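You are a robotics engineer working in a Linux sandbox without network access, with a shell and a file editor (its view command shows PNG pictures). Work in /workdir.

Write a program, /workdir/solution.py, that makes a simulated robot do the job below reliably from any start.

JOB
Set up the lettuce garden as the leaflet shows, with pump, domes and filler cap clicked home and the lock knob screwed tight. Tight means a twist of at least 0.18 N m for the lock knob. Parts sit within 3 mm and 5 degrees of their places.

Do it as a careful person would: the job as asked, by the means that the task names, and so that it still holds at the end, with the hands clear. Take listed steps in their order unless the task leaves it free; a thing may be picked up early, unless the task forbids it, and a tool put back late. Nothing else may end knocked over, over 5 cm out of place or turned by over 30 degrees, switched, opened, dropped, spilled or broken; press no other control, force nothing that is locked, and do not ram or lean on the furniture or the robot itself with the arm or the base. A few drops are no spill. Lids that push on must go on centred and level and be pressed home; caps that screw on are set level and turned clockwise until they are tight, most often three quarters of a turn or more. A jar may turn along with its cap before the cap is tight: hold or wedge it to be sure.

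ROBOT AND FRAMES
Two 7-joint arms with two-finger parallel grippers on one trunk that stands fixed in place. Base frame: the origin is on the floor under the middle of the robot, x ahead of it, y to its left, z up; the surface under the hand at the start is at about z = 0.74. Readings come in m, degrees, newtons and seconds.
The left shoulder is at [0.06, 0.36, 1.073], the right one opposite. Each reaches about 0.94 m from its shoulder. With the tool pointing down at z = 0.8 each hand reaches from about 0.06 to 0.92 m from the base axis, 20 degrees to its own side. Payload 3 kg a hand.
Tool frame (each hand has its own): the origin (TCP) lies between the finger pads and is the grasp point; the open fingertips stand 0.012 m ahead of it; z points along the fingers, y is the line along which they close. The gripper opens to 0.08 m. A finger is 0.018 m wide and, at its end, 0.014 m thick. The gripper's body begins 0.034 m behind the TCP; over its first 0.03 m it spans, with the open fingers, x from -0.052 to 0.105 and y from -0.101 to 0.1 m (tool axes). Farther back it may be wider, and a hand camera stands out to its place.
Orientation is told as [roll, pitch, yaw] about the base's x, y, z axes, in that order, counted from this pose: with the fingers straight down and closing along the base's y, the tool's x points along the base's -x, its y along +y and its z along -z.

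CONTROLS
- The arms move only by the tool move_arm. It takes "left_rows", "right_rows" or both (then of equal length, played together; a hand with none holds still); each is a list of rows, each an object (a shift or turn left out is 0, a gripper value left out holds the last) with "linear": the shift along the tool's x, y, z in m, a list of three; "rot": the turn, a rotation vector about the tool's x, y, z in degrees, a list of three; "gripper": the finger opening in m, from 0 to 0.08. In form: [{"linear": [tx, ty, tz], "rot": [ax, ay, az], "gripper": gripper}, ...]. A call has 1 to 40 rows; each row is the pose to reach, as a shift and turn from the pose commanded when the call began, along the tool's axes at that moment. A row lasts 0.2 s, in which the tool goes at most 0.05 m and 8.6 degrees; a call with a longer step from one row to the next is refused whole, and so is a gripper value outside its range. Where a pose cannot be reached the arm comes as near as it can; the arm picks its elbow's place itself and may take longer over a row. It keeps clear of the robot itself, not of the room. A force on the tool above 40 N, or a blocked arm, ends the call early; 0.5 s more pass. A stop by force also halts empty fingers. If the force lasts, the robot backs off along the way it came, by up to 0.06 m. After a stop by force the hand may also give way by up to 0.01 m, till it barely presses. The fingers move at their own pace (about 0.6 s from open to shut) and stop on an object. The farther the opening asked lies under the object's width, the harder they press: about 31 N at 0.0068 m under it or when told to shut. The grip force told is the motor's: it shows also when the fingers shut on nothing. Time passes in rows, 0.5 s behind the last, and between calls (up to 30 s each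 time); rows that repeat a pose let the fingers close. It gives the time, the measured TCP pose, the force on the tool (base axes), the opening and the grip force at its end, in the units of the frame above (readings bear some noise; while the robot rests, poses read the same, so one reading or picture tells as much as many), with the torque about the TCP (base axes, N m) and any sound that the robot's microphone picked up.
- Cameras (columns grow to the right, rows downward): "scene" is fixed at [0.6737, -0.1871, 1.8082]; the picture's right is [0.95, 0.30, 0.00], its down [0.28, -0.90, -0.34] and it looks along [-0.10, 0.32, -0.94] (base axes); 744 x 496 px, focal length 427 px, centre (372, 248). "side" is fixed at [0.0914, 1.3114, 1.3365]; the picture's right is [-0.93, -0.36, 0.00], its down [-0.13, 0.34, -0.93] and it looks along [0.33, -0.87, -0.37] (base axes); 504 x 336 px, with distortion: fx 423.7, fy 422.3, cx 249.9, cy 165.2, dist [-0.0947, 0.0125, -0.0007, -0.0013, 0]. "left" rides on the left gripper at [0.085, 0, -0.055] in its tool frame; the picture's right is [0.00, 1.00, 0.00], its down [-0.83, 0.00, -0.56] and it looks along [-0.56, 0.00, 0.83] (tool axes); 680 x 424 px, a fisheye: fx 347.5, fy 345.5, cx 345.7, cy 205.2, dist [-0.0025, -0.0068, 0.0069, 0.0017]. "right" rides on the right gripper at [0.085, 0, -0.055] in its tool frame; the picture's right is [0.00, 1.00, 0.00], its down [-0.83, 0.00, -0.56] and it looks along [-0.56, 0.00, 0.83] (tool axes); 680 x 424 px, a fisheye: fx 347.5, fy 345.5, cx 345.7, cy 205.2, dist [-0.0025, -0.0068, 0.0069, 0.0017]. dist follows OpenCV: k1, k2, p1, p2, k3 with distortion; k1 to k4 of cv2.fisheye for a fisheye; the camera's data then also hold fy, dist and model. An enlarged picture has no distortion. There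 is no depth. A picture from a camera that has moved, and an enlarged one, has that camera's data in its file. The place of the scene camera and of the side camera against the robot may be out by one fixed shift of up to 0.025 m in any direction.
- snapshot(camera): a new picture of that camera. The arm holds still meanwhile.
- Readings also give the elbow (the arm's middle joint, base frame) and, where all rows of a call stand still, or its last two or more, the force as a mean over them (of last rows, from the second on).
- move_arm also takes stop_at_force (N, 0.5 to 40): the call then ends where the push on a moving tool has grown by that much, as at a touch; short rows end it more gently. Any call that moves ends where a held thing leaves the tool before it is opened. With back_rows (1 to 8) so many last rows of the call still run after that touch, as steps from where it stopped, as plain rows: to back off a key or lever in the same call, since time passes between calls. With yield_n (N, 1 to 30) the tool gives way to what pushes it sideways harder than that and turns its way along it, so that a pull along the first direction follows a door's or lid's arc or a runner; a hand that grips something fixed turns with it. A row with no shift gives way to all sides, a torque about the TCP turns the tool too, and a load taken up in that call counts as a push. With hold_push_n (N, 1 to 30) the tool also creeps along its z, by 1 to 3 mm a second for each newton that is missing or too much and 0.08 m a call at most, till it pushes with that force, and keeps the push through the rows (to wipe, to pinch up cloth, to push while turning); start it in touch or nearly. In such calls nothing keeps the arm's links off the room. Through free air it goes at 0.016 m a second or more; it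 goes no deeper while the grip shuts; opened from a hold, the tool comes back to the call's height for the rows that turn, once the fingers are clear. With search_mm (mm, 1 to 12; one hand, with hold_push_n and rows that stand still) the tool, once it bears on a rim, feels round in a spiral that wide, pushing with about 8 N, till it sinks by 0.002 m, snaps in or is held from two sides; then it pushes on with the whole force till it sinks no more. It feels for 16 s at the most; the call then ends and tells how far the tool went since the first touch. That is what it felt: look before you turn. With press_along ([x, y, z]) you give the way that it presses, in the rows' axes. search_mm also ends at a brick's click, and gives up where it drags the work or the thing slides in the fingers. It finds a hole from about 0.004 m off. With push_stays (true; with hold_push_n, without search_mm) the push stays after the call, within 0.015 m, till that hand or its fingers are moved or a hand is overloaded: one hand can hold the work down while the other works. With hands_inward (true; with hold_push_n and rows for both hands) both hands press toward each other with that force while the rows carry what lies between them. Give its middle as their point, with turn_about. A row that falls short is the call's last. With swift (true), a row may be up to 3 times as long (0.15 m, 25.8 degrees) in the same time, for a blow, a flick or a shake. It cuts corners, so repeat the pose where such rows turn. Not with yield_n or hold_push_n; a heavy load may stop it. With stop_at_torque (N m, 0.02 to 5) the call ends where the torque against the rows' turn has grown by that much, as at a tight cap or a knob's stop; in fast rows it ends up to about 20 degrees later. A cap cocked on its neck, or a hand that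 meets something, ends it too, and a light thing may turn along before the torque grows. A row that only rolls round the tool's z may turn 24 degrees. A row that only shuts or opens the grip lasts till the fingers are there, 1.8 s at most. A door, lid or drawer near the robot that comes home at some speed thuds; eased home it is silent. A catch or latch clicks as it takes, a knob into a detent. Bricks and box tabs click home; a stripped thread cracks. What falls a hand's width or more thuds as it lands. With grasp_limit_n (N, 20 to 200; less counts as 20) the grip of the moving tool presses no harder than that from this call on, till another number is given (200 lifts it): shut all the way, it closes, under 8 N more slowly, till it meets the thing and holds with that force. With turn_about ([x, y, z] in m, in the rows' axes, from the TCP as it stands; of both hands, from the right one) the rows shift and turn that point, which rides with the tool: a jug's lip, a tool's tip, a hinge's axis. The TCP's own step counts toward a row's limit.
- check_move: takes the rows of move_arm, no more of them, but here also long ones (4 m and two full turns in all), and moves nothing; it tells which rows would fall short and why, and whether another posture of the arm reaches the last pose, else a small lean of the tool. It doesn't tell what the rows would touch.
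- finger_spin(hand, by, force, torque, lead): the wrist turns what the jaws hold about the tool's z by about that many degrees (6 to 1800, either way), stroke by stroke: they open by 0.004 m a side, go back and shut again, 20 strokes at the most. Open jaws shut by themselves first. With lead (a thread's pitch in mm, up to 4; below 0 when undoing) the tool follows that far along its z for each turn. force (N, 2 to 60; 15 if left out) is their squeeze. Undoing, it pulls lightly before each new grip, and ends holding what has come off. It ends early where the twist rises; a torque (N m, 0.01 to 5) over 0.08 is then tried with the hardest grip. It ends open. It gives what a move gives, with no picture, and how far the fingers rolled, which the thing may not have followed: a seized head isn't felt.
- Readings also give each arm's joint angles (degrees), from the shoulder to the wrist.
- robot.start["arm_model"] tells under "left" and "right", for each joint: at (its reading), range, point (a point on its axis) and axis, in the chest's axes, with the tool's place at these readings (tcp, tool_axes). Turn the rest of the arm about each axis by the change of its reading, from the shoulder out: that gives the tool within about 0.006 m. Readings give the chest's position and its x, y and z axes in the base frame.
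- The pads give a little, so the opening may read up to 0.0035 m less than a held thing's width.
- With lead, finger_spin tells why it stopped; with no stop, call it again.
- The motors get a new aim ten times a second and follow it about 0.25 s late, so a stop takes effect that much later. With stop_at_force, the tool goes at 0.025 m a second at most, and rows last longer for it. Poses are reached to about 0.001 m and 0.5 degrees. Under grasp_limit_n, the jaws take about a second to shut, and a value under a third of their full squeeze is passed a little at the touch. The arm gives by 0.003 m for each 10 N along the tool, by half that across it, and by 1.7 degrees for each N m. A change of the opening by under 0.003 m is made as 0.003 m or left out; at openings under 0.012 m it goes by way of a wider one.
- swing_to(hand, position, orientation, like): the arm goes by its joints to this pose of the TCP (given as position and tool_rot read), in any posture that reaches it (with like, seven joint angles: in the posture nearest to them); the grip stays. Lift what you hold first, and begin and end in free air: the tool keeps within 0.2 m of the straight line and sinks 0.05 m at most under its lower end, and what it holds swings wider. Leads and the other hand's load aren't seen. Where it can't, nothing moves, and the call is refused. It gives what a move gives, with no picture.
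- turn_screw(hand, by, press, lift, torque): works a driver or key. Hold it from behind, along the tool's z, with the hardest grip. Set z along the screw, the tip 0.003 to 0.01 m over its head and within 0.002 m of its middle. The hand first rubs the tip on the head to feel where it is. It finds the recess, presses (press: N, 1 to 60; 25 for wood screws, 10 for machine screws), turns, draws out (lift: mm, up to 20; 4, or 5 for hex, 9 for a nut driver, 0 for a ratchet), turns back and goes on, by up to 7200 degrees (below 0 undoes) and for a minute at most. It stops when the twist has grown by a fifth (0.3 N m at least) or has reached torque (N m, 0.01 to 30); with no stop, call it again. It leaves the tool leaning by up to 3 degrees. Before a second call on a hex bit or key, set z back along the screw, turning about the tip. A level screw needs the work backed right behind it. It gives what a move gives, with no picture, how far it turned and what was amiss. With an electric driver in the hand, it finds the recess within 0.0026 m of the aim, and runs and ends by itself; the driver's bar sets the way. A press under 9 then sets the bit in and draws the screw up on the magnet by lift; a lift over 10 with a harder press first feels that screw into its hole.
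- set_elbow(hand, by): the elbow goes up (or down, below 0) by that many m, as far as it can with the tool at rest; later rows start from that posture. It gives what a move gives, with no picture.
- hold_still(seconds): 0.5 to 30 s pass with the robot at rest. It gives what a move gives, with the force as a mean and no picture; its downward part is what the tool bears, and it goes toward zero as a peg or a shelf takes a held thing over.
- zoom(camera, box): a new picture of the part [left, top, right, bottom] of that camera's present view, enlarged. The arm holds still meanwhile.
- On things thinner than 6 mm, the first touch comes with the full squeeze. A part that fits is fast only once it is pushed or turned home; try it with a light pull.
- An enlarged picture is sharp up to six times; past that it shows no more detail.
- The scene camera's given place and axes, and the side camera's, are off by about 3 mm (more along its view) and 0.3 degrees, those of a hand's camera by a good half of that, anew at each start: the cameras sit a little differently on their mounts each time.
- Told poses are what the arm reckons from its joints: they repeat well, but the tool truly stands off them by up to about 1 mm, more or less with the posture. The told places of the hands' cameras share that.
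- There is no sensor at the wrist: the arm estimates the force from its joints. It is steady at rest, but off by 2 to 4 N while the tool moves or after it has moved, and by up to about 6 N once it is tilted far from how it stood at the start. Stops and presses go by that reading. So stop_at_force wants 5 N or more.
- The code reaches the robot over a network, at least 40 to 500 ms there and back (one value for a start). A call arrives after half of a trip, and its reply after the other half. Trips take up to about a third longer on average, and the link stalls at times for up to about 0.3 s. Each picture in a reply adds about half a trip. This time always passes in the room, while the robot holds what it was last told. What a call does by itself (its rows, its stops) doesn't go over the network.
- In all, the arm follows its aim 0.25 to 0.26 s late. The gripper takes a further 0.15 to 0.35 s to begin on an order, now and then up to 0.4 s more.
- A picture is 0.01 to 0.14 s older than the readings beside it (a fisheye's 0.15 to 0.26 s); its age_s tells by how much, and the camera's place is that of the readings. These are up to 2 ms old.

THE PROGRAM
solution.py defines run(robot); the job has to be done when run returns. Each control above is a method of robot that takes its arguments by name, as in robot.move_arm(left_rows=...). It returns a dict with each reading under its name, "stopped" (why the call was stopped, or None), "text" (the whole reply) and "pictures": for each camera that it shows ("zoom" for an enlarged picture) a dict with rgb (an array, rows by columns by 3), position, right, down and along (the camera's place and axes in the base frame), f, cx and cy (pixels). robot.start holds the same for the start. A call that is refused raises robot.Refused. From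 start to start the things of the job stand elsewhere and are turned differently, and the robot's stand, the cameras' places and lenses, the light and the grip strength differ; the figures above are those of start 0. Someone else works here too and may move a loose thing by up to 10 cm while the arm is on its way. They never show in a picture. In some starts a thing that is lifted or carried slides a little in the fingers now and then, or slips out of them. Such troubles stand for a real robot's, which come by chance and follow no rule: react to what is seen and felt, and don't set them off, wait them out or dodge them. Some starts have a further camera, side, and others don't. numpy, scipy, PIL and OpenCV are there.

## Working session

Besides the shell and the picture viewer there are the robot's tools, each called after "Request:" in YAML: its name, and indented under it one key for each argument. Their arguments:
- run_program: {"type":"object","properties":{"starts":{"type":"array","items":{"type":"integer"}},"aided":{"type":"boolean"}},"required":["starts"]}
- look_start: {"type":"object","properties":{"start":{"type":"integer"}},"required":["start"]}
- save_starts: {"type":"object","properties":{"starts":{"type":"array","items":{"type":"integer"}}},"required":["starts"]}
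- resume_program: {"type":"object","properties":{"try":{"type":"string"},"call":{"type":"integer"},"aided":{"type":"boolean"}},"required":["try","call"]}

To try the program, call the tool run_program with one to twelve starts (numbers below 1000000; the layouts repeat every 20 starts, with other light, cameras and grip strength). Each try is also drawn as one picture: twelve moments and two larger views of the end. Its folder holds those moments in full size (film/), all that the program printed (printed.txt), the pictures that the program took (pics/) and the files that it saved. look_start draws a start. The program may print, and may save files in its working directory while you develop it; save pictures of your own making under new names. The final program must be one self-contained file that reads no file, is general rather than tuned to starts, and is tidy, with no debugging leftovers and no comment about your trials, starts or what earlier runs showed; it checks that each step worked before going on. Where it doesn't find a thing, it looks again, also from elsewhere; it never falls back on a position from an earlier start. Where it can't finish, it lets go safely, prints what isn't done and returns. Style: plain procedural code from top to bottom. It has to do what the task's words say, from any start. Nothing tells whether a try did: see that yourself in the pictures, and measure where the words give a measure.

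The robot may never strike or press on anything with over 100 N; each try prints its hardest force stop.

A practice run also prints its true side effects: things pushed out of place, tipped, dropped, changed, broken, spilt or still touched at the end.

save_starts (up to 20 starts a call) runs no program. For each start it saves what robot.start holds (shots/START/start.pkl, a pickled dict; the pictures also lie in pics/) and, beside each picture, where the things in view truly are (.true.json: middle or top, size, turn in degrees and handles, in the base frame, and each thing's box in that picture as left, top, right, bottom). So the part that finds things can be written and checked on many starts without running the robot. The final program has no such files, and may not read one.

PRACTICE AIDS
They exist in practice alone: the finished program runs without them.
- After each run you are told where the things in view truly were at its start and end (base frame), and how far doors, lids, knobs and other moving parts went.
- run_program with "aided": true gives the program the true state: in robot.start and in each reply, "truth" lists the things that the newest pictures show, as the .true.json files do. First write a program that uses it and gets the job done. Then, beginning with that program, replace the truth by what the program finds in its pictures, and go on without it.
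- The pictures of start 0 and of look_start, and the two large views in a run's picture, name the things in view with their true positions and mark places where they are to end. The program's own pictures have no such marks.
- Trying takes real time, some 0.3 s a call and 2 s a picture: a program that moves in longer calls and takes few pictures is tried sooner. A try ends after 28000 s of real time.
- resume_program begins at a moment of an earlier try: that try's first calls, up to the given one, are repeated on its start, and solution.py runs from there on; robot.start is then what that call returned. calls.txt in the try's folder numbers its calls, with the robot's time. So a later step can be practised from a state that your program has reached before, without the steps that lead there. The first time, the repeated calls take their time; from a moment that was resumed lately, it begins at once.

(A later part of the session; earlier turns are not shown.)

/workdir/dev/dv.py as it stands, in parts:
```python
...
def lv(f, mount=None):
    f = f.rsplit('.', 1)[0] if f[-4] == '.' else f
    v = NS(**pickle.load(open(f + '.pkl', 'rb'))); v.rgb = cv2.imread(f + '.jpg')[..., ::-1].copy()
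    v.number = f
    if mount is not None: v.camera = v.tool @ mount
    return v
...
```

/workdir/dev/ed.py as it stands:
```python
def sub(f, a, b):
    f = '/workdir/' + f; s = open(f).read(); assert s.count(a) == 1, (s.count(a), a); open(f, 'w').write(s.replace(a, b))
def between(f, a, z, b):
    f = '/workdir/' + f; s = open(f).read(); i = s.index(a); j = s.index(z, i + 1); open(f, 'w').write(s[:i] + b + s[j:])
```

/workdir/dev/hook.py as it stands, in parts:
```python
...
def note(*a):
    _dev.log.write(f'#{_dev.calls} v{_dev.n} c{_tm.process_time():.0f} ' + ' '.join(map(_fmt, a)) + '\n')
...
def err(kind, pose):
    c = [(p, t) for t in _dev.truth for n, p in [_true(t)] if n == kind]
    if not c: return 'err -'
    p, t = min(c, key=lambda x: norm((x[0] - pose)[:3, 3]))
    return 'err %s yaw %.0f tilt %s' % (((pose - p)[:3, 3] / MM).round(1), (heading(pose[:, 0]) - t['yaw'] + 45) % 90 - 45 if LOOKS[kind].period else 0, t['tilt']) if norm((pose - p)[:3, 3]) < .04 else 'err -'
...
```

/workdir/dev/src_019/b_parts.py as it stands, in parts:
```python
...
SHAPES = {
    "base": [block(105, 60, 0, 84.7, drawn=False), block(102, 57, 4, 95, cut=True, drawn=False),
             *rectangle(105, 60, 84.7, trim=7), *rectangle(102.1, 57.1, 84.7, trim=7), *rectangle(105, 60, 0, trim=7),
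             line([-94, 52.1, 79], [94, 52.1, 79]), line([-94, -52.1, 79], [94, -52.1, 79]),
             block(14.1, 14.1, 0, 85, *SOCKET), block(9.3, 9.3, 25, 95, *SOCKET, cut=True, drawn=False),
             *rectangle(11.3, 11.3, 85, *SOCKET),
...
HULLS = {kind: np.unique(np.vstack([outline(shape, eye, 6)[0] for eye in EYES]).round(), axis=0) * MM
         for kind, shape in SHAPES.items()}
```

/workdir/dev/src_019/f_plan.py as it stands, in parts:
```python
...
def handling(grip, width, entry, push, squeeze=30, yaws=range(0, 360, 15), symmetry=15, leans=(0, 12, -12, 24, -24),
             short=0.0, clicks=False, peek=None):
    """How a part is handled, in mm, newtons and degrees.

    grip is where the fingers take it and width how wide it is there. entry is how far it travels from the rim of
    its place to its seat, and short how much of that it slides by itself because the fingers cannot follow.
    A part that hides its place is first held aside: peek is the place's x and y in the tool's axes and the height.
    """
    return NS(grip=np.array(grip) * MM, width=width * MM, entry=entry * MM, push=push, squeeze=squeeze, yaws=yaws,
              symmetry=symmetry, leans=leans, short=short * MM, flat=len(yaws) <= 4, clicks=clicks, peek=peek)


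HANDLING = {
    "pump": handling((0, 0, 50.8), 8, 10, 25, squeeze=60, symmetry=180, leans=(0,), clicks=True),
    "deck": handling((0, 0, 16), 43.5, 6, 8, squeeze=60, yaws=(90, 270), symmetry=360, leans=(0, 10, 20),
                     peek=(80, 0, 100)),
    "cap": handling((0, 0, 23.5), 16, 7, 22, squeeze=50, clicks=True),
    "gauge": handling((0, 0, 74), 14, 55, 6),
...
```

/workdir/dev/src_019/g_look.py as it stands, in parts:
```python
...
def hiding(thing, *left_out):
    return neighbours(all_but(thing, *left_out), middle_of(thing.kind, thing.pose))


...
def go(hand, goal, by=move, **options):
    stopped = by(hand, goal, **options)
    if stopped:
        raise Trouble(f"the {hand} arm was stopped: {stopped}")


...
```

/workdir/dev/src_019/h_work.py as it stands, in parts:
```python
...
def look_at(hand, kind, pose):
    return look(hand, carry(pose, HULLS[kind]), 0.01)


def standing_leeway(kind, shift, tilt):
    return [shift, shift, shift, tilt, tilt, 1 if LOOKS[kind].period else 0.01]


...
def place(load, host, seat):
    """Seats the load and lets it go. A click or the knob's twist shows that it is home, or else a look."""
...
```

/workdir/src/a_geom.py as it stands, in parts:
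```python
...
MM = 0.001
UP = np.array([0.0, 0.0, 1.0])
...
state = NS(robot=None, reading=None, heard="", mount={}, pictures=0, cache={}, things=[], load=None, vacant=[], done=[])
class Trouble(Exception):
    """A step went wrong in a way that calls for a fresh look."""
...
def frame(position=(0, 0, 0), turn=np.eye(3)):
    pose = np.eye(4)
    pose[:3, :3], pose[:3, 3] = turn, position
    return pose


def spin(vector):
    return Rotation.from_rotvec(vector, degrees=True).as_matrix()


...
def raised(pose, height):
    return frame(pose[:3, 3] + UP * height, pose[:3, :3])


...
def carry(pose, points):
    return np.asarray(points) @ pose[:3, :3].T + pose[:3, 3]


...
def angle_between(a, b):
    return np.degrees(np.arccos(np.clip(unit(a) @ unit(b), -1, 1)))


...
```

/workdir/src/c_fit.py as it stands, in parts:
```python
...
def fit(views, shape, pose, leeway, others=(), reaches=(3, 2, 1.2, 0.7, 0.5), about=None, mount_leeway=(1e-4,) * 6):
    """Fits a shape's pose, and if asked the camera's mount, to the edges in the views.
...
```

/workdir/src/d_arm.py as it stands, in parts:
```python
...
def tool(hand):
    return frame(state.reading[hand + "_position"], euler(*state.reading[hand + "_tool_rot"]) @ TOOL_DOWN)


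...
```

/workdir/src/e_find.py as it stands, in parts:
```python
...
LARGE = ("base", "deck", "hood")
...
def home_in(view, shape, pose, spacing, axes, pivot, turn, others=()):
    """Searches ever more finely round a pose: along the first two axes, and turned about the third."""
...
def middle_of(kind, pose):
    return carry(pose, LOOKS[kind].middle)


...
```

```bash
cd /workdir; cat src/h_work.py
```

```text
# ---------------------------------------------------------------- handling

def look_at(hand, kind, pose):
    return look(hand, carry(pose, HULLS[kind]), 0.01)


def standing_leeway(kind, shift, tilt):
    return [shift, shift, shift, tilt, tilt, 1 if LOOKS[kind].period else 0.01]


def is_held(load):
    return abs(opening(load.hand) + MM - HANDLING[load.thing.kind].width) < 3 * MM


def pick(thing, way):
    """Looks at a part from above and again from between the fingers, grips it and lifts it off."""
    hand, kind, how = way.hand, thing.kind, HANDLING[thing.kind]

    def grip(height):
        return raised(grip_pose(kind, thing.pose, way.yaw, way.lean), height)

    park(HANDS[hand == "left"])
    travel(hand, grip(0.12 if kind in LARGE else 0.065))
    views = [look_at(hand, kind, thing.pose)]
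    found = sighting(views[0], kind, thing.pose, 2.5 * MM, hiding(thing))
    note("sight", kind, found.quality, found.score, (found.pose - thing.pose)[:3, 3] / MM, err(kind, found.pose))
    confirm(thing, found)
    thing.pose, thing.sure = found.pose, False
    go(hand, grip(0.04), pace=0.02, gripper=how.width + GAPE)
    go(hand, grip(0.006), pace=0.005, stop_at_force=8)
    views.append(look_at(hand, kind, thing.pose))
    found = fit(views, SHAPES[kind], thing.pose, standing_leeway(kind, 1.5, 0.05),
                hiding(thing) + holder(kind, thing.pose))
    note("again", kind, found.quality, (found.pose - thing.pose)[:3, 3] / MM, err(kind, found.pose))
    confirm(thing, found)
    thing.pose = found.pose
    move(hand, grip(0), pace=0.002, stop_at_force=6)
    astray = carry(inv(tool(hand)), grip(0)[:3, 3])
    set_fingers(hand, 0, grasp_limit_n=how.squeeze)
    hold = frame(astray * [1, 0, 1]) @ inv(grip_pose(kind, np.eye(4), way.yaw, way.lean))
    load = NS(thing=thing, hand=hand, hold=hold, turn=way.turn, origin=thing.pose, misses=0)
    note("gripped", kind, opening(hand), astray / MM)
    if norm(astray) > 4 * MM or not is_held(load):
        raise Trouble(f"the {kind} was not gripped")
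    state.load, thing.sure = load, True
    if not LOOKS[kind].foot:
        state.vacant.append(middle_of(kind, thing.pose) - UP * (FLOORS.get(kind, TRAY) - TRAY))
    go(hand, raised(tool(hand), (LOOKS[kind].foot + 12) * MM), pace=0.012)


def measure_hold(load):
    """Measures how the load lies in the fingers, where it may have slid or swung."""
    kind, how = load.thing.kind, HANDLING[load.thing.kind]
    view = look_at(load.hand, kind, tool(load.hand) @ load.hold)
    shape, reaches = SHAPES[kind], (1.5, 1, 0.7, 0.5)
    twist = 2 if kind == "pump" else 0.3 if how.flat else 0.01
    tilt = np.degrees(2 * MM / norm(HULLS[kind] - how.grip, axis=1).max())
    kept = fit([view], shape, view.tool @ load.hold, [0.3, 0.3, 0.3, 0.3, tilt / 5, twist], (), reaches, view.tool)
    starts = [home_in(view, shape, view.tool @ frame([0, 0, 0.003], spin([0, 3 * k * tilt, 0])) @ load.hold, 2 * MM,
                      view.tool[:3, [0, 2, 1]].T, view.tool[:3, 3], tilt) for k in range(-2, 3)]
    slid = max((fit([view], shape, start, [1, 0.3, 1, 0.3, tilt, twist], (), reaches, view.tool) for start in starts),
               key=lambda each: each.quality)
    found = slid if slid.quality > kept.quality + 0.12 else kept
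    change = inv(view.tool) @ found.pose @ inv(load.hold)
    note("hold", "SLID" if found is slid else "kept", kind, kept.quality, slid.quality, change[:3, 3] / MM, Rotation.from_matrix(change[:3, :3]).as_rotvec(degrees=True), err(kind, found.pose))
    if not is_held(load):
        raise Trouble(f"the {kind} has left the fingers")
    load.hold = inv(view.tool) @ found.pose
    return found.quality


def nominal(thing):
    """The pose of a part of the garden, level and at the height that its seat gives it."""
    height = TABLE if thing.kind == "base" else nominal(thing.host)[2, 3] + thing.seat[2, 3]
    return upright([*thing.pose[:2, 3], height], heading(thing.pose[:, 0]))


def measure_host(load, host, point):
    """Measures the part of the garden that is to take the load, most closely round a point."""
    hand, kind = load.hand, host.kind
    others = hiding(host, load.thing) + [(SHAPES[load.thing.kind], tool(hand) @ load.hold)]
    views = [look(hand, point, radius) for radius in (0.11, 0.035)[kind not in LARGE:2 - (load.thing.kind == "deck")]]
    pose, tilt = (host.pose, 1.5) if kind == "hood" else (nominal(host), 0.3 if kind == "post" else 0.03)
    leeway = [2, 2, 0.15, tilt, tilt, 1 if LOOKS[kind].period else 0.01]
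    starts = [pose, home_in(views[0], SHAPES[kind], pose, 2 * MM, np.eye(3), point, kind in LARGE, others)]
    found = max((fit(views, SHAPES[kind], start, leeway, others, about=frame(point)) for start in starts),
                key=lambda each: each.quality)
    note("host", kind, found.quality, (found.pose - nominal(host))[:3, 3] / MM, angle_between(found.pose[:3, 2], UP), err(kind, found.pose))
    confirm(host, found)
    relocate(host, found.pose)


def line_up(load, host, seat):
    """Hovers by the place, measures the load and its host, and gives the tool pose that seats the load."""
    kind, how = load.thing.kind, HANDLING[load.thing.kind]

    def seated():
        place = host.pose @ seat @ offset(yaw=load.turn)
        return upright(place[:3, 3], heading(place[:, 0])) @ inv(load.hold)

    def measure():
        if measure_hold(load) < 0.3:
            raise Trouble(f"the {kind} lies askew in the fingers")
        measure_host(load, host, (host.pose @ seat)[:3, 3] + UP * how.entry * (kind != "hood"))

    hover = raised(seated(), how.entry + 0.025)
    if how.peek:
        x, y, height = np.array(how.peek) * MM
        aside = (host.pose @ seat)[:3, 3] - carry(seated(), [x, y, 0.03])
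        hover = within_reach(load.hand, frame(aside * [1, 1, 0] + UP * height) @ seated())
    park(HANDS[load.hand == "left"])
    travel(load.hand, hover)
    measure()
    if kind == "deck":
        go(load.hand, raised(seated(), how.entry + 0.015), pace=0.02)
        measure()
    return seated()


def press(hand, force, **options):
    downward = (tool(hand)[:3, :3].T @ -UP).tolist()
    command("move_arm", **{hand + "_rows": [{}] * 8}, hold_push_n=force, press_along=downward, **options)


def insert(load, host, goal):
    """Feels the load into its place and presses it home."""
    hand, kind, how = load.hand, load.thing.kind, HANDLING[load.thing.kind]

    def left():
        return tool(hand)[2, 3] - goal[2, 3]

    go(hand, raised(goal, how.entry + 0.015), pace=0.02)
    go(hand, raised(goal, how.entry + 0.003), pace=0.004, stop_at_force=8)
    state.heard = ""
    stopped = move(hand, raised(goal, max(how.entry - 0.006, how.short)), pace=0.0015, stop_at_force=6)
    note("entry", kind, "STOPPED" if stopped else "", (tool(hand) - goal)[:3, 3] / MM)
    if stopped and is_held(load) and left() > how.entry - 0.0015 and kind not in ("dome", "knob"):
        press(hand, max(how.push, 8), search_mm=4)
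        note("search", kind, (tool(hand) - goal)[:3, 3] / MM)
        shift = frame((tool(hand) - goal)[:3, 3] * [1, 1, 0])
        goal = shift @ goal
        relocate(host, shift @ host.pose)
    if left() > how.short + 0.002 and how.entry > 0.012:
        stopped = move(hand, raised(goal, how.short + 0.001), pace=0.003, stop_at_force=8)
        note("slide", kind, "STOPPED" if stopped else "", (tool(hand) - goal)[:3, 3] / MM)
    for force in (how.push, 30) if how.clicks else (how.push,):
        if force and is_held(load) and left() < how.short + max(how.entry / 2, 0.01):
            press(hand, force)
            note("press", kind, force, (tool(hand) - goal)[:3, 3] / MM, state.heard)
        if "snap" in state.heard:
            break
    if how.clicks and "snap" not in state.heard:
        raise Trouble(f"the {kind} did not click home")
    if not how.clicks and left() > how.short + (0.002 if kind == "deck" else 0.004):
        raise Trouble(f"the {kind} did not go in")


def screw_down(hand):
    """Turns the knob until a fresh grip gets it no farther; one that binds early is taken off again."""
    rolled = 0
    for _ in range(8):
        reply = command("finger_spin", hand=hand, by=1440, force=20, torque=KNOB_TWIST, lead=1.0)
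        rolled += reply["fingers rolled"]
        note("spin", rolled, tool(hand)[:3, 3], reply["stopped"])
        if "twist" in (reply["stopped"] or "") and reply["fingers rolled"] < 20:
            break
    else:
        raise Trouble("the knob did not come tight")
    if rolled < 1400:
        command("finger_spin", hand=hand, by=-rolled - 400, force=30, lead=-1.0)
        raise Trouble("the knob bound before it was down")


def inspect(hand, thing):
    """Draws the hand away from a part that it has let go, and checks that the part has gone all the way down."""
    kind, tilt = thing.kind, 1.5 if thing.kind in LARGE else 0.2
    views = [look_at(hand, kind, thing.pose)]
    go(hand, raised(tool(hand), 0.06), pace=0.02)
    views.append(look_at(hand, kind, thing.pose))
    fits = [fit(views, SHAPES[kind], raised(thing.pose, height), standing_leeway(kind, 1, tilt), hiding(thing))
            for height in np.arange(0, min(HANDLING[kind].entry, 0.02), 0.004)]
    found = max(fits, key=lambda each: each.quality + 0.1 * (each is fits[0]))
    proud = (middle_of(kind, found.pose) - middle_of(kind, thing.pose))[2]
    note("placed", kind, found.quality, (found.pose - thing.pose)[:3, 3] / MM, angle_between(found.pose[:3, 2], UP), np.array([each.quality for each in fits]), err(kind, thing.pose))
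    if found.quality < 0.2 or proud > (0.002 if kind == "deck" else 0.004):
        thing.host, thing.pose, thing.sure = None, found.pose, found.quality >= 0.2
        raise Trouble(f"the {kind} does not sit in its place")
    if kind == "hood":
        thing.pose = found.pose


def place(load, host, seat):
    """Seats the load and lets it go. A click or the knob's twist shows that it is home, or else a look."""
    hand, thing, kind = load.hand, load.thing, load.thing.kind
    insert(load, host, line_up(load, host, seat))
    if kind == "knob":
        screw_down(hand)
    else:
        set_fingers(hand, HANDLING[kind].width + GAPE / 2)
    state.load, thing.host, thing.seat, thing.pose = None, host, seat, host.pose @ seat
    if HANDLING[kind].clicks or kind == "knob":
        go(hand, raised(tool(hand), 0.06), pace=0.02)
    else:
        inspect(hand, thing)
    return thing


def put_down(load, spot):
    """Stands the load on the table or in its holder, and lets it go."""
    hand, kind = load.hand, load.thing.kind
    park(HANDS[hand == "left"])
    travel(hand, raised(spot @ inv(load.hold), 0.02 + LOOKS[kind].foot * MM))
    measure_hold(load)
    goal = upright(spot[:3, 3], heading(spot[:, 0])) @ inv(load.hold)
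    go(hand, raised(goal, 0.01 + LOOKS[kind].foot * MM), pace=0.01)
    move(hand, raised(goal, -0.002), pace=0.002, stop_at_force=5)
    set_fingers(hand, HANDLING[kind].width + GAPE)
    state.load, load.thing.pose = None, spot
    go(hand, raised(tool(hand), 0.05), pace=0.02)


def hand_over(thing, goal):
    """Stands a part where a hand that reaches its place can take it, and tells the way from there."""
    for spot in sorted(state.vacant, key=lambda each: abs(each[1] - goal[1, 3])):
        if any(covers(other, spot, LOOKS[thing.kind].radius + 5) for other in state.things):
            continue
        was, first = thing.pose, best_way(thing, frame(spot), leans=(0, 12, 24))
        thing.pose = frame(spot)
        second = first and best_way(thing, goal)
        thing.pose = was
        if second:
            fetch(thing, first)
            put_down(state.load, upright(spot, first.turn))
            return best_way(thing, goal)


def fetch(thing, way):
    note("way", thing.kind, way)
    if way.hand not in state.mount:
        calibrate(way.hand)
    pick(thing, way)


def take(kind, goal):
    """Picks up the part of this kind that is easiest to bring to the goal pose."""
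    loose = [thing for thing in state.things if thing.kind == kind and not in_garden(thing)]
    loose = [thing for thing in loose if apart(thing.pose, goal) < 0.01] or loose
    ways = [(way, thing) for thing in loose for way in [best_way(thing, goal)] if way]
    way, thing = min(ways, key=lambda each: each[0].effort) if ways else (hand_over(loose[0], goal), loose[0])
    if not way:
        raise Trouble(f"no hand reaches both the {kind} and its place")
    fetch(thing, way)


# ---------------------------------------------------------------- the job

def back_off():
    """Draws the hands up and away from the work, and notes a load that has been lost."""
    load = state.load
    if load and not is_held(load):
        lost = tool(load.hand) @ load.hold
        load.thing.pose = upright([*lost[:2, 3], FLOORS.get(load.thing.kind, TRAY)], heading(lost[:, 0]))
        load.thing.sure, state.load = False, None
    for hand in HANDS:
        if not carrying(hand):
            set_fingers(hand, min(0.08, opening(hand) + GAPE))
        if tool(hand)[2, 3] < PARKING[hand][2] - 0.01:
            move(hand, raised(tool(hand), 0.07), pace=0.008, stop_at_force=20)


def recover():
    back_off()
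    if state.load:
        state.load.misses += 1
        if state.load.misses > 2:
            put_down(state.load, state.load.origin)
    for thing in state.things:
        if not thing.sure:
            seek(thing)
            break


def install(kind, host, seat):
    """Brings a part of this kind into its seat on the host, with a fresh look after whatever goes wrong."""
    for attempt in range(ATTEMPTS):
        try:
            if attempt:
                recover()
            if lacking():
                survey()
            if not state.load:
                take(kind, raised(host.pose @ seat, HANDLING[kind].short))
            thing = place(state.load, host, seat)
            state.done.append(kind)
            return thing
        except Trouble as trouble:
            print(f"At the {kind}: {trouble}.")
            note("TROUBLE", kind, trouble)
    raise Trouble(f"the {kind} could not be set in its place")


def assemble():
    base = the("base")
    install("pump", base, offset(z=5))
    deck = install("deck", base, offset(z=85))
    install("cap", deck, offset(*CAP_HOLE, -7))
    install("gauge", deck, offset(*GAUGE_HOLE, -55))
    baskets = [install("basket", deck, offset(*hole, -40)) for hole in BASKET_HOLES]
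    for basket in baskets:
        install("plug", basket, offset(z=4))
    for basket in baskets:
        install("dome", basket, offset(z=52))
    post = install("post", base, offset(*SOCKET, 25))
    hood = install("hood", post, offset(z=200))
    install("knob", hood, offset(z=19 + KNOB_TRAVEL))


def leave():
    """Puts back what is still held and takes both hands clear."""
    back_off()
    if state.load:
        put_down(state.load, state.load.origin)
    for hand in HANDS:
        park(hand)


def run(robot):
    state.robot, state.reading = robot, robot.start
    try:
        for hand in HANDS:
            park(hand)
        survey()
        assemble()
        print("The lettuce garden is set up.")
    except Trouble as trouble:
        undone = [kind for kind in HANDLING if state.done.count(kind) < COUNTS.get(kind, 1)]
        print(f"Stopped: {trouble}. Not done: {', '.join(undone)}.")
    try:
        leave()
    except Trouble as trouble:
        print(f"The hands could not be taken clear: {trouble}.")
```

```bash
cd /workdir; for s in 66 78; do echo == $s; grep -v '^   \.' runs/020_start$s/log.txt | grep -E 'placed|TROUBLE|host|seek' | cut -c1-220 | head -60; done
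```

```text
== 66
#87 v22 c51 host base 0.532 [-1.    2.07 -0.43] 0.029 err [ 0.6  1.  -0.4] yaw 0 tilt 0
#111 v26 c53 host base 0.699 [ 0.08  0.37 -0.01] 0.0158 err [ 0.7  1.3 -0. ] yaw -0 tilt 0
#116 v28 c54 host base 0.61 [-0.18 -0.46 -0.4 ] 0.0321 err [ 0.5  0.9 -0.4] yaw 0 tilt 0
#126 v30 c54 placed deck 0.884 [ 0.57 -0.01 -0.1 ] 0.265 [0.88 0.35] err [-0.2  0.8 -0.4] yaw 0 tilt 0
#158 v37 c56 TROUBLE cap the cap was not gripped
#170 v39 c56 seek cap 2 0.745 [-0.13 -2.24  1.73] err -
#190 v44 c58 host deck 0.767 [-0.03 -0.33 -1.32] 0.0504 err [ 0.3 -0.6 -1.3] yaw 0 tilt 0
#218 v49 c59 host deck 0.748 [-1.15  2.41  0.28] 0.0468 err [-0.8  1.9  0.3] yaw 0 tilt 0
#229 v51 c60 placed gauge 0.884 [ 0.19  0.13 -0.97] 0.188 [0.88 0.29 0.28 0.23 0.21] err [-0.4  0.7  0.3] yaw 0 tilt 0
#249 v56 c63 host deck 0.677 [ 0.73 -0.09  0.58] 0.059 err [0.9 1.8 0.6] yaw -0 tilt 0
#260 v58 c63 placed basket 0.842 [ 0.28 -0.46 -1.02] 0.145 [0.84 0.14 0.14 0.18 0.1 ] err [-0.4  1.8  0.5] yaw 0 tilt 0
#280 v63 c66 host deck 0.772 [-0.9   0.03  0.59] 0.0587 err [0.  1.8 0.6] yaw 0 tilt 0
#291 v65 c67 placed basket 0.754 [ 0.74 -0.81 -1.22] 0.169 [0.75 0.11 0.1  0.17 0.09] err [-0.   1.8  0.6] yaw 0 tilt 0
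#310 v70 c69 host deck 0.903 [0.32 0.11 0.54] 0.0477 err [0.4 1.9 0.5] yaw 0 tilt 0
#321 v72 c70 placed basket 0.83 [ 0.03 -0.01 -0.84] 0.111 [0.83 0.17 0.14 0.18 0.07] err [0.4 1.  0.5] yaw 0 tilt 0
#340 v77 c72 host deck 0.958 [0.01 0.61 0.61] 0.0568 err [0.4 2.5 0.6] yaw 0 tilt 0
#351 v79 c73 placed basket 0.801 [ 0.5  -0.25 -1.21] 0.0807 [0.8  0.12 0.11 0.17 0.09] err [-0.5  0.7  0.7] yaw 0 tilt 0
#369 v83 c75 host basket 0.895 [ 0.79 -1.27 -0.79] 0.0134 err [ 0.1  1.  -0.8] yaw 0 tilt 0
#379 v85 c75 placed plug 0.435 [ 0.97 -0.14 -0.32] 0.412 [0.44 0.46 0.2  0.18 0.24] err [ 0.1  1.  -0.8] yaw 0 tilt 0
#397 v89 c77 host basket 0.909 [-0.91 -0.16 -0.38] 0.00571 err [ 0.2  1.  -0.4] yaw 0 tilt 0
#407 v91 c77 placed plug 0.48 [ 1.41 -0.63 -1.78] 0.157 [0.48 0.3  0.21 0.23 0.23] err [ 0.2  1.  -0.4] yaw 0 tilt 0
#424 v95 c79 host basket 0.885 [-0.05  0.76 -0.43] 0.00638 err [ 0.2  0.8 -0.4] yaw 0 tilt 0
#434 v97 c80 placed plug 0.363 [ 2.    0.45 -1.19] 0.242 [0.36 0.38 0.19 0.22 0.26] err [-0.8  0.8 -0.4] yaw 0 tilt 0
#451 v101 c81 host basket 0.894 [ 0.56  0.73 -0.41] 0.00907 err [-0.1  0.8 -0.4] yaw 0 tilt 0
#461 v103 c81 placed plug 0.449 [ 1.22 -0.95 -1.45] 0.145 [0.45 0.24 0.24 0.25 0.27] err [-0.1  1.8 -0.4] yaw 0 tilt 0
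#482 v107 c83 host basket 0.816 [ 0.64 -2.3  -1.28] 0.0016 err [ 0.4  0.1 -1.3] yaw 0 tilt 0
#506 v111 c85 host basket 0.812 [-0.83 -0.17 -1.38] 0.00761 err [ 0.5  0.1 -1.4] yaw 0 tilt 0
#530 v115 c86 host basket 0.762 [-0.14  0.25 -1.37] 0.00367 err [ 0.5 -0.7 -1.4] yaw 0 tilt 0
#554 v119 c87 host basket 0.795 [ 0.89  0.76 -1.31] 0.00604 err [ 0.4 -0.7 -1.3] yaw 0 tilt 0
#581 v124 c89 host base 0.692 [ 0.46 -1.15 -0.39] 0.0399 err [ 0.5  0.  -0.4] yaw 1 tilt 0
#592 v126 c90 placed post 0.745 [ 0.04  0.08 -0.31] 0.0855 [0.74 0.64 0.6  0.56 0.55] err [ 1.   0.1 -0.4] yaw -0 tilt 0
#610 v130 c91 host post 0.729 [-2.22  0.58 -0.13] 0.553 err [-1.2  0.6 -0.1] yaw -0 tilt 0
#621 v132 c92 placed hood 0.157 [ 0.77 -0.96  0.48] 0.938 [0.16 0.18 0.15 0.13 0.12] err [-1.9  1.9  6.9] yaw 1 tilt 3
#621 v132 c92 TROUBLE hood the hood does not sit in its place
#745 v164 c132 TROUBLE hood not found: hood
#851 v192 c160 TROUBLE hood not found: hood
#957 v220 c190 TROUBLE hood not found: hood
#1063 v248 c219 TROUBLE hood not found: hood
#1169 v276 c250 TROUBLE hood not found: hood
#1275 v304 c278 TROUBLE hood not found: hood
== 78
#87 v22 c50 host base 0.575 [0.3  1.5  1.12] 0.0834 err [-0.  -0.9  1.1] yaw -0 tilt 0
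#111 v26 c52 host base 0.748 [0.26 0.25 0.37] 0.0045 err [ 0.2 -0.6  0.4] yaw -0 tilt 0
#116 v28 c53 host base 0.753 [-0.45 -0.41  0.21] 0.0296 err [-0.2 -1.   0.2] yaw -0 tilt 0
#126 v30 c53 placed deck 0.878 [0.3303, -0.5444, 1.0036] 0.181 [0.88 0.88] err [-0.5 -0.9  0.2] yaw -0 tilt 0
#168 v40 c56 host deck 0.869 [-0.27 -0.11 -0.13] 0.163 err [ 0.6  0.2 -0.1] yaw 0 tilt 0
#197 v45 c57 host deck 0.792 [-0.94 -0.76  1.39] 0.0789 err [-0.3 -1.6  1.4] yaw -0 tilt 0
#208 v47 c57 placed gauge 0.866 [-0.14  0.05 -0.37] 0.152 [0.87 0.43 0.31 0.24 0.24] err [ 0.7 -1.6  1.3] yaw 0 tilt 0
#216 v49 c59 TROUBLE basket the basket is not where it was
#228 v51 c60 seek basket 2 0.795 [ 0.71 -0.12 -0.97] err [ 1.7 -1.1  0. ] yaw 0 tilt 0
#248 v56 c62 host deck 0.853 [0.6101, 0.1457, 1.1885] 0.0697 err [ 0.3 -0.4  1.2] yaw -0 tilt 0
#259 v58 c63 placed basket 0.852 [ 1.11 -0.3   0.06] 0.326 [0.85 0.23 0.16 0.18 0.1 ] err [-0.6 -0.9  1.2] yaw 0 tilt 0
#279 v63 c65 host deck 0.846 [-0.2  -0.39  1.05] 0.0368 err [ 0.1 -0.8  1. ] yaw -0 tilt 0
#290 v65 c66 placed basket 0.855 [0.92 0.29 0.04] 0.383 [0.86 0.85 0.17 0.2  0.14] err [-0.5 -1.2  1. ] yaw 0 tilt 0
#309 v70 c68 host deck 0.817 [-0.35  0.58  1.17] 0.0468 err [-0.3 -0.2  1.2] yaw -0 tilt 0
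#320 v72 c69 placed basket 0.869 [ 0.39 -0.09 -0.14] 0.252 [0.87 0.25 0.16 0.17 0.13] err [ 0.3 -0.8  1.2] yaw 0 tilt 0
#340 v77 c70 host deck 0.909 [-0.34 -0.72  1.64] 0.0472 err [-0.6 -1.   1.6] yaw -0 tilt 0
#351 v79 c71 placed basket 0.765 [ 1.84 -0.13 -0.75] 0.633 [0.76 0.2  0.14 0.23 0.13] err [-0.7 -0.5  1.6] yaw 0 tilt 0
#369 v83 c73 host basket 0.879 [1.67 0.4  1.06] 0.0293 err [ 0.3 -1.   1.1] yaw 0 tilt 0
#379 v85 c74 placed plug 0.535 [ 0.86 -0.06 -1.  ] 0.114 [0.53 0.16 0.19 0.26 0.21] err [ 0.3 -1.   1.1] yaw 0 tilt 0
#397 v89 c75 host basket 0.838 [-0.4   0.15  1.26] 0.0368 err [ 0.2 -0.9  1.3] yaw 0 tilt 0
#407 v91 c76 placed plug 0.428 [ 1.07 -0.05 -1.28] 0.664 [0.43 0.29 0.29 0.24 0.26] err [-0.8 -0.9  1.3] yaw 0 tilt 0
#424 v95 c77 host basket 0.878 [-0.59  0.23  1.32] 0.0394 err [ 0.6 -0.7  1.3] yaw 0 tilt 0
#434 v97 c77 placed plug 0.516 [ 1.27 -0.53 -0.93] 0.467 [0.52 0.26 0.3  0.29 0.27] err [-0.4 -0.7  1.3] yaw 0 tilt 0
#451 v101 c78 host basket 0.823 [ 0.3  -0.85  0.91] 0.0329 err [ 0.3 -0.6  0.9] yaw 0 tilt 0
#461 v103 c79 placed plug 0.458 [-0.02  0.38 -0.54] 0.451 [0.46 0.17 0.18 0.18 0.18] err [ 0.3 -1.6  0.9] yaw 0 tilt 0
#479 v107 c81 host basket 0.76 [0.8298, 0.1304, 0.8785] 0.00762 err [ 0.4 -1.3  0.9] yaw 0 tilt 0
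#506 v111 c83 host basket 0.828 [ 0.24  1.51 -0.24] 0.00533 err [ 1.   0.2 -0.2] yaw 0 tilt 0
#533 v115 c84 host basket 0.727 [-1.09 -0.98  0.8 ] 0.00847 err [-0.1 -0.9  0.8] yaw 0 tilt 0
#557 v119 c85 host basket 0.796 [ 0.19 -0.75  0.84] 0.00593 err [ 0.5 -0.7  0.8] yaw 0 tilt 0
#586 v124 c87 host base 0.494 [ 0.96 -0.4  -0.36] 0.0842 err [ 1.7 -1.7 -0.4] yaw 0 tilt 0
#597 v126 c87 placed post 0.138 [-0.29 -0.76  0.48] 0.278 [0.14 0.1  0.09 0.09 0.09] err [ 2.3 -2.6 -0.5] yaw 0 tilt 0
#597 v126 c87 TROUBLE post the post does not sit in its place
#720 v158 c184 TROUBLE post not found: post
#826 v186 c261 TROUBLE post not found: post
#932 v214 c340 TROUBLE post not found: post
#1038 v242 c418 TROUBLE post not found: post
#1144 v270 c493 TROUBLE post not found: post
#1250 v298 c566 TROUBLE post not found: post
```

```bash
cd /workdir; cat dev/dv.py dev/t_host.py; grep -h placed runs/020_start6[1-4]/log.txt | grep -E 'hood|post|deck' | cut -c1-220
```

```text
"""dev helpers: loads the src modules"""
import glob, pickle, sys, os, time
for _f in sorted(glob.glob('/workdir/src/[a-z]_*.py')): exec(compile(open(_f).read(), _f, 'exec'))
np.set_printoptions(precision=2, suppress=True, linewidth=190)
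def lv(f, mount=None):
    f = f.rsplit('.', 1)[0] if f[-4] == '.' else f
    v = NS(**pickle.load(open(f + '.pkl', 'rb'))); v.rgb = cv2.imread(f + '.jpg')[..., ::-1].copy()
    v.number = f
    if mount is not None: v.camera = v.tool @ mount
    return v
def oldv(f, mount):
    d = pickle.load(open(f, 'rb')); pic = d['pic']; L = d['last']
    hand = min(('left', 'right'), key=lambda h: norm(np.array(L[h + '_position']) - pic['position']))
    Rc = Rotation.from_matrix(np.array([pic['right'], pic['down'], pic['along']]).T).as_matrix()
    t = frame(L[hand + '_position'], Rc @ CAMERA[:3, :3].T)
    return NS(hand=hand, tool=t, camera=t @ mount[hand], opening=L[hand + '_grip_width'], rgb=pic['rgb'], f=pic['f'], centre=np.array([pic['cx'], pic['cy']]), name=f)
def proj(v, P):
    q = carry(inv(v.camera), P); return q[..., :2] / q[..., 2:] * v.f + v.centre
def rectify(v, O, ex, ey, xr, yr, k=8, grid=5, gamma=0.7):
    xs = np.arange(xr[0], xr[1], 1 / k); ys = np.arange(yr[1], yr[0], -1 / k)
    P = np.array(O) + (xs[None, :, None] * np.array(ex) + ys[:, None, None] * np.array(ey)) * MM
    uv = proj(v, P).astype(np.float32)
    im = cv2.remap(((v.rgb[..., ::-1] / 255.) ** gamma * 255).astype(np.uint8), uv[..., 0], uv[..., 1], cv2.INTER_CUBIC)
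    ov = im.copy()
    for x in range(int(np.ceil(xr[0] / grid)) * grid, xr[1], grid):
        u = int((x - xr[0]) * k); cv2.line(ov, (u, 0), (u, 9999), (0, 255, 255) if x else (0, 0, 255), 1)
        if x % (2 * grid) == 0: cv2.putText(im, str(x), (u + 1, 12), 0, .4, (0, 0, 255), 1, cv2.LINE_AA)
    for y in range(int(np.ceil(yr[0] / grid)) * grid, yr[1], grid):
        u = int((yr[1] - y) * k); cv2.line(ov, (0, u), (9999, u), (0, 255, 255) if y else (0, 0, 255), 1)
        if y % (2 * grid) == 0: cv2.putText(im, str(y), (0, u - 1), 0, .4, (0, 0, 255), 1, cv2.LINE_AA)
    return cv2.addWeighted(im, .75, ov, .25, 0)
def sheet(ims, cols, f='/tmp/m.png', sc=1):
    ims = [cv2.resize(i, None, fx=sc, fy=sc, interpolation=cv2.INTER_AREA) for i in ims]
    h = max(i.shape[0] for i in ims); w = max(i.shape[1] for i in ims)
    M = np.zeros(((len(ims) + cols - 1) // cols * h, cols * w, 3), np.uint8)
    for k, i in enumerate(ims): M[k // cols * h:k // cols * h + i.shape[0], k % cols * w:k % cols * w + i.shape[1]] = i
    cv2.imwrite(f, M)
def label(im, s):
    cv2.putText(im, s, (4, 22), 0, .7, (0, 0, 255), 2, cv2.LINE_AA); return im
def draw(v, items, im=None, col=(0, 0, 255), step=None):
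    im = ((v.rgb[..., ::-1] / 255.) ** .75 * 255).astype(np.uint8).copy() if im is None else im
    for shape, T, others in items:
        P, D = visible_outline(v, shape, T, step or max(.5, 6 / pixels_per_mm(v, T[:3, 3])), others)
        for p in project(v, carry(T, P)):
            if abs(p).max() < 5000: cv2.circle(im, (int(p[0] * 16), int(p[1] * 16)), 14, col, -1, cv2.LINE_AA, 4)
    return im
def truth_pose(t):
    n = t['name'].split()[-1]; c = np.array(t['centre']); T = upright([c[0], c[1], t['foot_top_z'][0]], t['yaw'])
    return n, T @ {'base': offset(0, -14.1), 'deck': offset(0, 0, 6), 'hood': offset(0, 51.2)}.get(n, np.eye(4))
def truth_all(tr):
    out = [truth_pose(t) for t in tr]
    H = [p for n, p in out if n == 'hood'][0]
    out += [('cap', H @ offset(143, -129)), ('knob', H @ offset(143, -67.5)), ('dome', H @ offset(54, -187)), ('dome', H @ offset(120, -187))]
    ds = [p for n, p in out if n == 'dome']
    if min(apart(p, H @ offset(-12, -187)) for p in ds) > 0.01: out.append(('dome', H @ offset(-12, -187)))
    res = []
    for n, p in out:
        if not any(n == m and apart(p, q) < 0.01 for m, q in res): res.append((n, p))
    return res
def shapefit(groups, make, q, iters=(2.5,1.5,1.0,.6,.5,.5), qs=3., verbose=True):
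    """groups: list of [views, pose, leeway, others]; make(q)->shape. Alternating ICP style."""
    from scipy.spatial import cKDTree
    q = np.array(q, float); n = len(q); q0 = q.copy()
    for reach in iters:
        rows = []; R = []; W = []; B = []
        for gi, g in enumerate(groups):
            for v in g[0]:
                T = g[1]; sc = pixels_per_mm(v, T[:3, 3]); st = max(.6, 5 / sc); eye = carry(inv(T), v.camera[:3, 3]) / MM
                P, D = visible_outline(v, make(q), T, st, g[3] if len(g) > 3 else ())
                ok = in_picture(v, project(v, carry(T, P))); P, D = P[ok], D[ok]
                if len(P) < 5: continue
                band = max(3, round(reach * sc)); e, nn, w = nearest_edges(v, carry(T, P), D @ T[:3, :3].T, band)
                f = lambda P, T: ((project(v, carry(T, P)) - e) * nn).sum(1)
                r = f(P, T); J = np.zeros((len(P), n + 6 * len(groups)))
                for i in range(n):
                    dq = q.copy(); dq[i] += .02; P2, D2 = outline(make(dq), eye, st)
                    d, j = cKDTree(np.c_[P2, np.abs(D2)]).query(np.c_[P / MM, np.abs(D)])
                    J[:, i] = np.clip((f(P2[j] * MM, T) - r) / .02, -3 * sc, 3 * sc) * (d < .15)
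                for i in range(6): J[:, n + 6 * gi + i] = (f(P, nudged(T, np.eye(6)[i] * .01)) - r) * 100
                k = 1 / max(1, sc / 4)
                rows.append(J * k); R.append(r * k); W.append(w); B.append(np.full(len(r), max(.8, band / 3.5) * k))
        J, r, w, b = np.vstack(rows), *map(np.concatenate, (R, W, B))
        L = np.diag(np.r_[np.ones(n) * qs, *[g[2] for g in groups]] ** -2.); dx = np.zeros(J.shape[1])
        for _ in range(8):
            k = w / (1 + ((r + J @ dx) / b) ** 2) ** 2; dx = -np.linalg.solve(J.T @ (J * k[:, None]) + L, J.T @ (k * r))
        q += dx[:n]
        for gi, g in enumerate(groups): g[1] = nudged(g[1], dx[n + 6 * gi:n + 6 * gi + 6])
    if verbose: print('q', q, '\nsd', np.sqrt(np.diag(inv(J.T @ (J * k[:, None]) + L)))[:n], 'qual', np.mean(w * (abs(r + J @ dx) < 1.5 * b)).round(2))
    return q
def lvs(run, *ns):
    return [lv(glob.glob(f'/workdir/runs/{run}/v{n:03d}*.pkl')[0]) for n in ns]
def thing_in(v, kind, i=0):
    return [t for t in v.things if t.kind == kind][i]
def held_pose(v):
    return v.tool @ (v.load or v.held[v.hand]).hold if hasattr(v,'load') else v.tool @ v.held[v.hand].hold
def crop(v, im, P, r, size=560):
    c = project(v, np.array(P)); k = int(r * pixels_per_mm(v, np.array(P)))
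    return cv2.resize(cv2.getRectSubPix(im, (2 * k, 2 * k), (float(c[0]), float(c[1]))), (size, size), interpolation=cv2.INTER_CUBIC)
exec(open('/workdir/dev/dv.py').read())
import re
want=sys.argv[1]
for run in sys.argv[2:]:
    fs=sorted(glob.glob(run+'/*measure_host.pkl')); V=[lv(f) for f in fs]
    groups={}
    for v in V:
        if v.load.thing.kind==want: groups.setdefault(round(v.tool[0,3]*1e4)*1e5+round(v.tool[1,3]*1e4),[]).append(v)
    for views in groups.values():
        v=views[0]; state.things=v.things; load=v.load
        load.thing=[t for t in v.things if t.kind==want and np.allclose(t.pose,load.thing.pose)][0]
        kind={'post':'base','pump':'base','deck':'base','knob':'hood','hood':'post'}.get(want,'deck'); host=the(kind); point=v.aim
        others=hiding(host,load.thing)+[(SHAPES[want],v.tool@load.hold)]
        pose,tilt=(host.pose,1.5) if kind=='hood' else (nominal(host),.3 if kind=='post' else .03)
        lee=[2,2,.15,tilt,tilt,1]
        def F(s): return fit(views,SHAPES[kind],s,lee,others,about=frame(point))
        def show(f): return '%.2f %s %.1f'%(f.quality,((f.pose@inv(pose)@frame(point))[:3,3]-point).round(4)*1000,heading((f.pose@inv(pose))[:,0]))
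        a=F(pose); b=F(home_in(views[0],SHAPES[kind],pose,2*MM,np.eye(3),point,kind in LARGE,others))
        c=F(home_in(views[-1],SHAPES[kind],pose,1*MM,np.eye(3),point,0,others))
        m=max((F(frame([x*MM,y*MM,0])@pose) for x in (-3,0,3) for y in (-3,0,3)),key=lambda f:f.quality)
        print(run[-8:],v.name[:4],'|',show(a),'|',show(b),'|',show(c),'| best',show(m))
#126 v30 c60 placed deck 0.913 [ 0.18 -0.06  0.54] 0.273 [0.91 0.41] err [-0.4 -0.3 -0.1] yaw -0 tilt 0
#595 v125 c93 placed post 0.695 [-0.9   1.12  0.42] 0.316 [0.15 0.7  0.25 0.13 0.22] err [-0.9 -0.6 -0.3] yaw 0 tilt 0
#626 v131 c96 placed hood 0.501 [ 0.29 -1.02  3.01] 3.03 [0.5  0.18 0.2  0.25 0.2 ] err [0.4 2.8 7. ] yaw 0 tilt 3
#126 v30 c54 placed deck 0.887 [-0.19 -0.    0.24] 0.172 [0.89 0.31] err [ 0.1  0.3 -0. ] yaw 0 tilt 0
#569 v122 c88 placed post 0.786 [-0.05 -0.07 -1.13] 0.127 [0.79 0.7  0.66 0.61 0.61] err [-0.4 -0.  -0.3] yaw 1 tilt 0
#598 v128 c91 placed hood 0.437 [-0.41 -0.93  0.39] 2.03 [0.44 0.18 0.12 0.16 0.17] err [1.2 3.2 6.8] yaw -1 tilt 3
#126 v30 c57 placed deck 0.837 [ 0.38 -0.53 -0.08] 0.273 [0.84 0.66] err [-0.2  1.   0. ] yaw 0 tilt 0
#570 v122 c89 placed post 0.683 [-0.07  0.26  1.1 ] 0.0771 [0.68 0.62 0.61 0.58 0.55] err [ 1.4 -0.5 -0.2] yaw 0 tilt 0
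#599 v128 c93 placed hood 0.901 [0.59 1.15 2.21] 3.55 [0.9  0.21 0.2  0.23 0.17] err [ 0.5 -1.5  7. ] yaw 0 tilt 3
#126 v30 c60 placed deck 0.759 [ 0.67 -0.44  0.35] 0.152 [0.76 0.34] err [-0.1  0.9 -0.2] yaw 0 tilt 0
#611 v130 c96 placed post 0.799 [-0.14 -0.26  0.32] 0.132 [0.8  0.68 0.65 0.61 0.61] err [ 0.1  0.3 -0.5] yaw -0 tilt 0
#640 v136 c99 placed hood 0.244 [-1.05  0.29  1.21] 0.25 [0.24 0.24 0.18 0.2  0.12] err [ 2.7 -1.   6.9] yaw -0 tilt 3
```

```bash
cd /workdir; cp -r src dev/src_020; cat > /tmp/e1.py <<'EOF'
exec(open('/workdir/dev/ed.py').read())
between('src/h_work.py', 'def inspect(hand, thing):', 'def place(load', '''def settled(views, thing):
    """The best fit to a part in or above its place, and whether it stands proud of its seat."""
    kind, shape, others, fits = thing.kind, SHAPES[thing.kind], hiding(thing), []
    leeway = standing_leeway(kind, 1, 1.5 if kind in LARGE else 0.2)
    for height in np.arange(0, min(HANDLING[kind].entry, 0.02), 0.004):
        pose = raised(thing.pose, height)
        for start in (pose, home_in(views[-1], shape, pose, 1.2 * MM, np.eye(3), pose[:3, 3], kind in LARGE, others)):
            found = fit(views, shape, start, leeway, others)
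            found.proud = (middle_of(kind, found.pose) - middle_of(kind, thing.pose))[2] > HANDLING[kind].slack
            fits.append(found)
    return max(fits, key=lambda each: each.quality - 0.1 * each.proud)


def inspect(hand, thing):
    """Draws the hand away from a part that it has let go, and checks that the part has gone all the way down."""
    kind = thing.kind
    views = [look_at(hand, kind, thing.pose)]
    go(hand, raised(tool(hand), 0.06), pace=0.02)
    found = settled([*views, look_at(hand, kind, thing.pose)], thing)
    note("placed", kind, found.quality, (found.pose - thing.pose)[:3, 3] / MM, angle_between(found.pose[:3, 2], UP), found.proud, err(kind, thing.pose))
    if found.proud or found.quality < 0.25:
        found = settled(close_views(hand, thing), thing)
        note("REPLACED", kind, found.quality, (found.pose - thing.pose)[:3, 3] / MM, angle_between(found.pose[:3, 2], UP), found.proud, err(kind, thing.pose))
    if found.proud or found.quality < 0.2:
        thing.host, thing.pose, thing.sure = None, found.pose, found.quality >= 0.2
        raise Trouble(f"the {kind} does not sit in its place")
    if kind == "hood":
        thing.pose = found.pose


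''')
sub('src/f_plan.py', 'short=0.0, clicks=False, peek=None):', 'short=0.0, slack=4.0, clicks=False, peek=None):')
sub('src/f_plan.py', '''its place to its seat, and short how much of that it slides by itself because the fingers cannot follow.
''', '''its place to its seat, short how much of that it slides by itself because the fingers cannot follow, and
    slack how much higher than its seat it may seem to be when it is home.
''')
sub('src/f_plan.py', 'short=short * MM, flat=len(yaws) <= 4, clicks=clicks, peek=peek)', 'short=short * MM, slack=slack * MM, flat=len(yaws) <= 4, clicks=clicks,\n              peek=peek)')
sub('src/f_plan.py', '''leans=(0, 10, 20),
                     peek=(80, 0, 100))''', '''leans=(0, 10, 20),
                     slack=2, peek=(80, 0, 100))''')
sub('src/f_plan.py', 'handling((0, 0, 23.5), 16', 'handling((0, 0, 25), 16')
sub('src/h_work.py', 'how.short + (0.002 if kind == "deck" else 0.004):', 'how.short + how.slack:')
EOF
python /tmp/e1.py; ls runs/020_start66 | grep inspect | head -40; ls runs/018_start66 | grep -c inspect
cat > dev/t_insp.py <<'EOF'
exec(open('/workdir/dev/dv.py').read())
kinds = sys.argv[1].split(',')
for run in sys.argv[2:]:
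    fs = sorted(glob.glob(run + '/*_inspect.pkl'))
    for a, b in zip(fs[::2], fs[1::2]):
        V = [lv(a), lv(b)]; state.things = V[1].things
        thing = min([t for t in state.things if t.host is not None], key=lambda t: norm(carry(t.pose, HULLS[t.kind]).mean(0) - V[1].aim))
        if thing.kind not in kinds and kinds != ['all']: continue
        if thing.kind == 'hood' and run[-11:-8] <= '020': thing.pose = thing.pose @ frame(turn=spin([3, 0, 0]))
        t0 = time.time(); f = settled(V, thing)
        print(run[-11:], V[0].name[:4], thing.kind, '%.2f' % f.quality, f.proud, (middle_of(thing.kind, f.pose) - middle_of(thing.kind, thing.pose)) / MM, '%.1f' % angle_between(f.pose[:3, 2], UP), '%.1fs' % (time.time() - t0))
EOF
OMP_NUM_THREADS=1 python dev/t_insp.py hood,post,deck runs/020*
```

```text
v029_inspect.jpg
v029_inspect.pkl
v030_inspect.jpg
v030_inspect.pkl
v050_inspect.jpg
v050_inspect.pkl
v051_inspect.jpg
v051_inspect.pkl
v057_inspect.jpg
v057_inspect.pkl
v058_inspect.jpg
v058_inspect.pkl
v064_inspect.jpg
v064_inspect.pkl
v065_inspect.jpg
v065_inspect.pkl
v071_inspect.jpg
v071_inspect.pkl
v072_inspect.jpg
v072_inspect.pkl
v078_inspect.jpg
v078_inspect.pkl
v079_inspect.jpg
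v079_inspect.pkl
v084_inspect.jpg
v084_inspect.pkl
v085_inspect.jpg
v085_inspect.pkl
v090_inspect.jpg
v090_inspect.pkl
v091_inspect.jpg
v091_inspect.pkl
v096_inspect.jpg
v096_inspect.pkl
v097_inspect.jpg
v097_inspect.pkl
v102_inspect.jpg
v102_inspect.pkl
v103_inspect.jpg
v103_inspect.pkl
8
020_start61 v029 deck 0.91 False [ 0.18 -0.06  0.55] 0.3 0.9s
020_start61 v124 post 0.70 False [-0.83  1.12  0.41] 0.3 0.9s
020_start61 v130 hood 0.92 False [-0.8  -1.6   1.08] 3.7 5.6s
020_start62 v029 deck 0.89 False [-0.18 -0.    0.23] 0.2 0.9s
020_start62 v121 post 0.78 False [-0.05 -0.07 -1.12] 0.1 1.1s
020_start62 v127 hood 0.92 False [ 1.59 -1.79 -0.68] 3.5 3.7s
020_start63 v029 deck 0.83 False [ 0.39 -0.53 -0.08] 0.3 0.7s
020_start63 v121 post 0.69 False [0.02 0.25 1.1 ] 0.1 1.2s
020_start63 v127 hood 0.91 False [0.65 1.33 1.43] 3.4 5.7s
020_start64 v029 deck 0.76 False [ 0.67 -0.44  0.36] 0.2 0.8s
020_start64 v129 post 0.81 False [-0.15 -0.26  0.32] 0.1 1.1s
020_start64 v135 hood 0.93 False [-1.42  0.33  0.68] 3.4 3.7s
020_start66 v029 deck 0.88 False [ 0.57 -0.01 -0.1 ] 0.3 0.8s
020_start66 v125 post 0.75 False [ 0.03  0.08 -0.3 ] 0.1 1.1s
020_start66 v131 hood 0.94 False [ 0.66 -1.13 -0.45] 3.4 3.7s
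020_start78 v029 deck 0.87 False [ 0.33 -0.55  1.  ] 0.2 0.8s
020_start78 v125 post 0.75 False [-1.35  2.82  0.53] 0.1 1.1s
```

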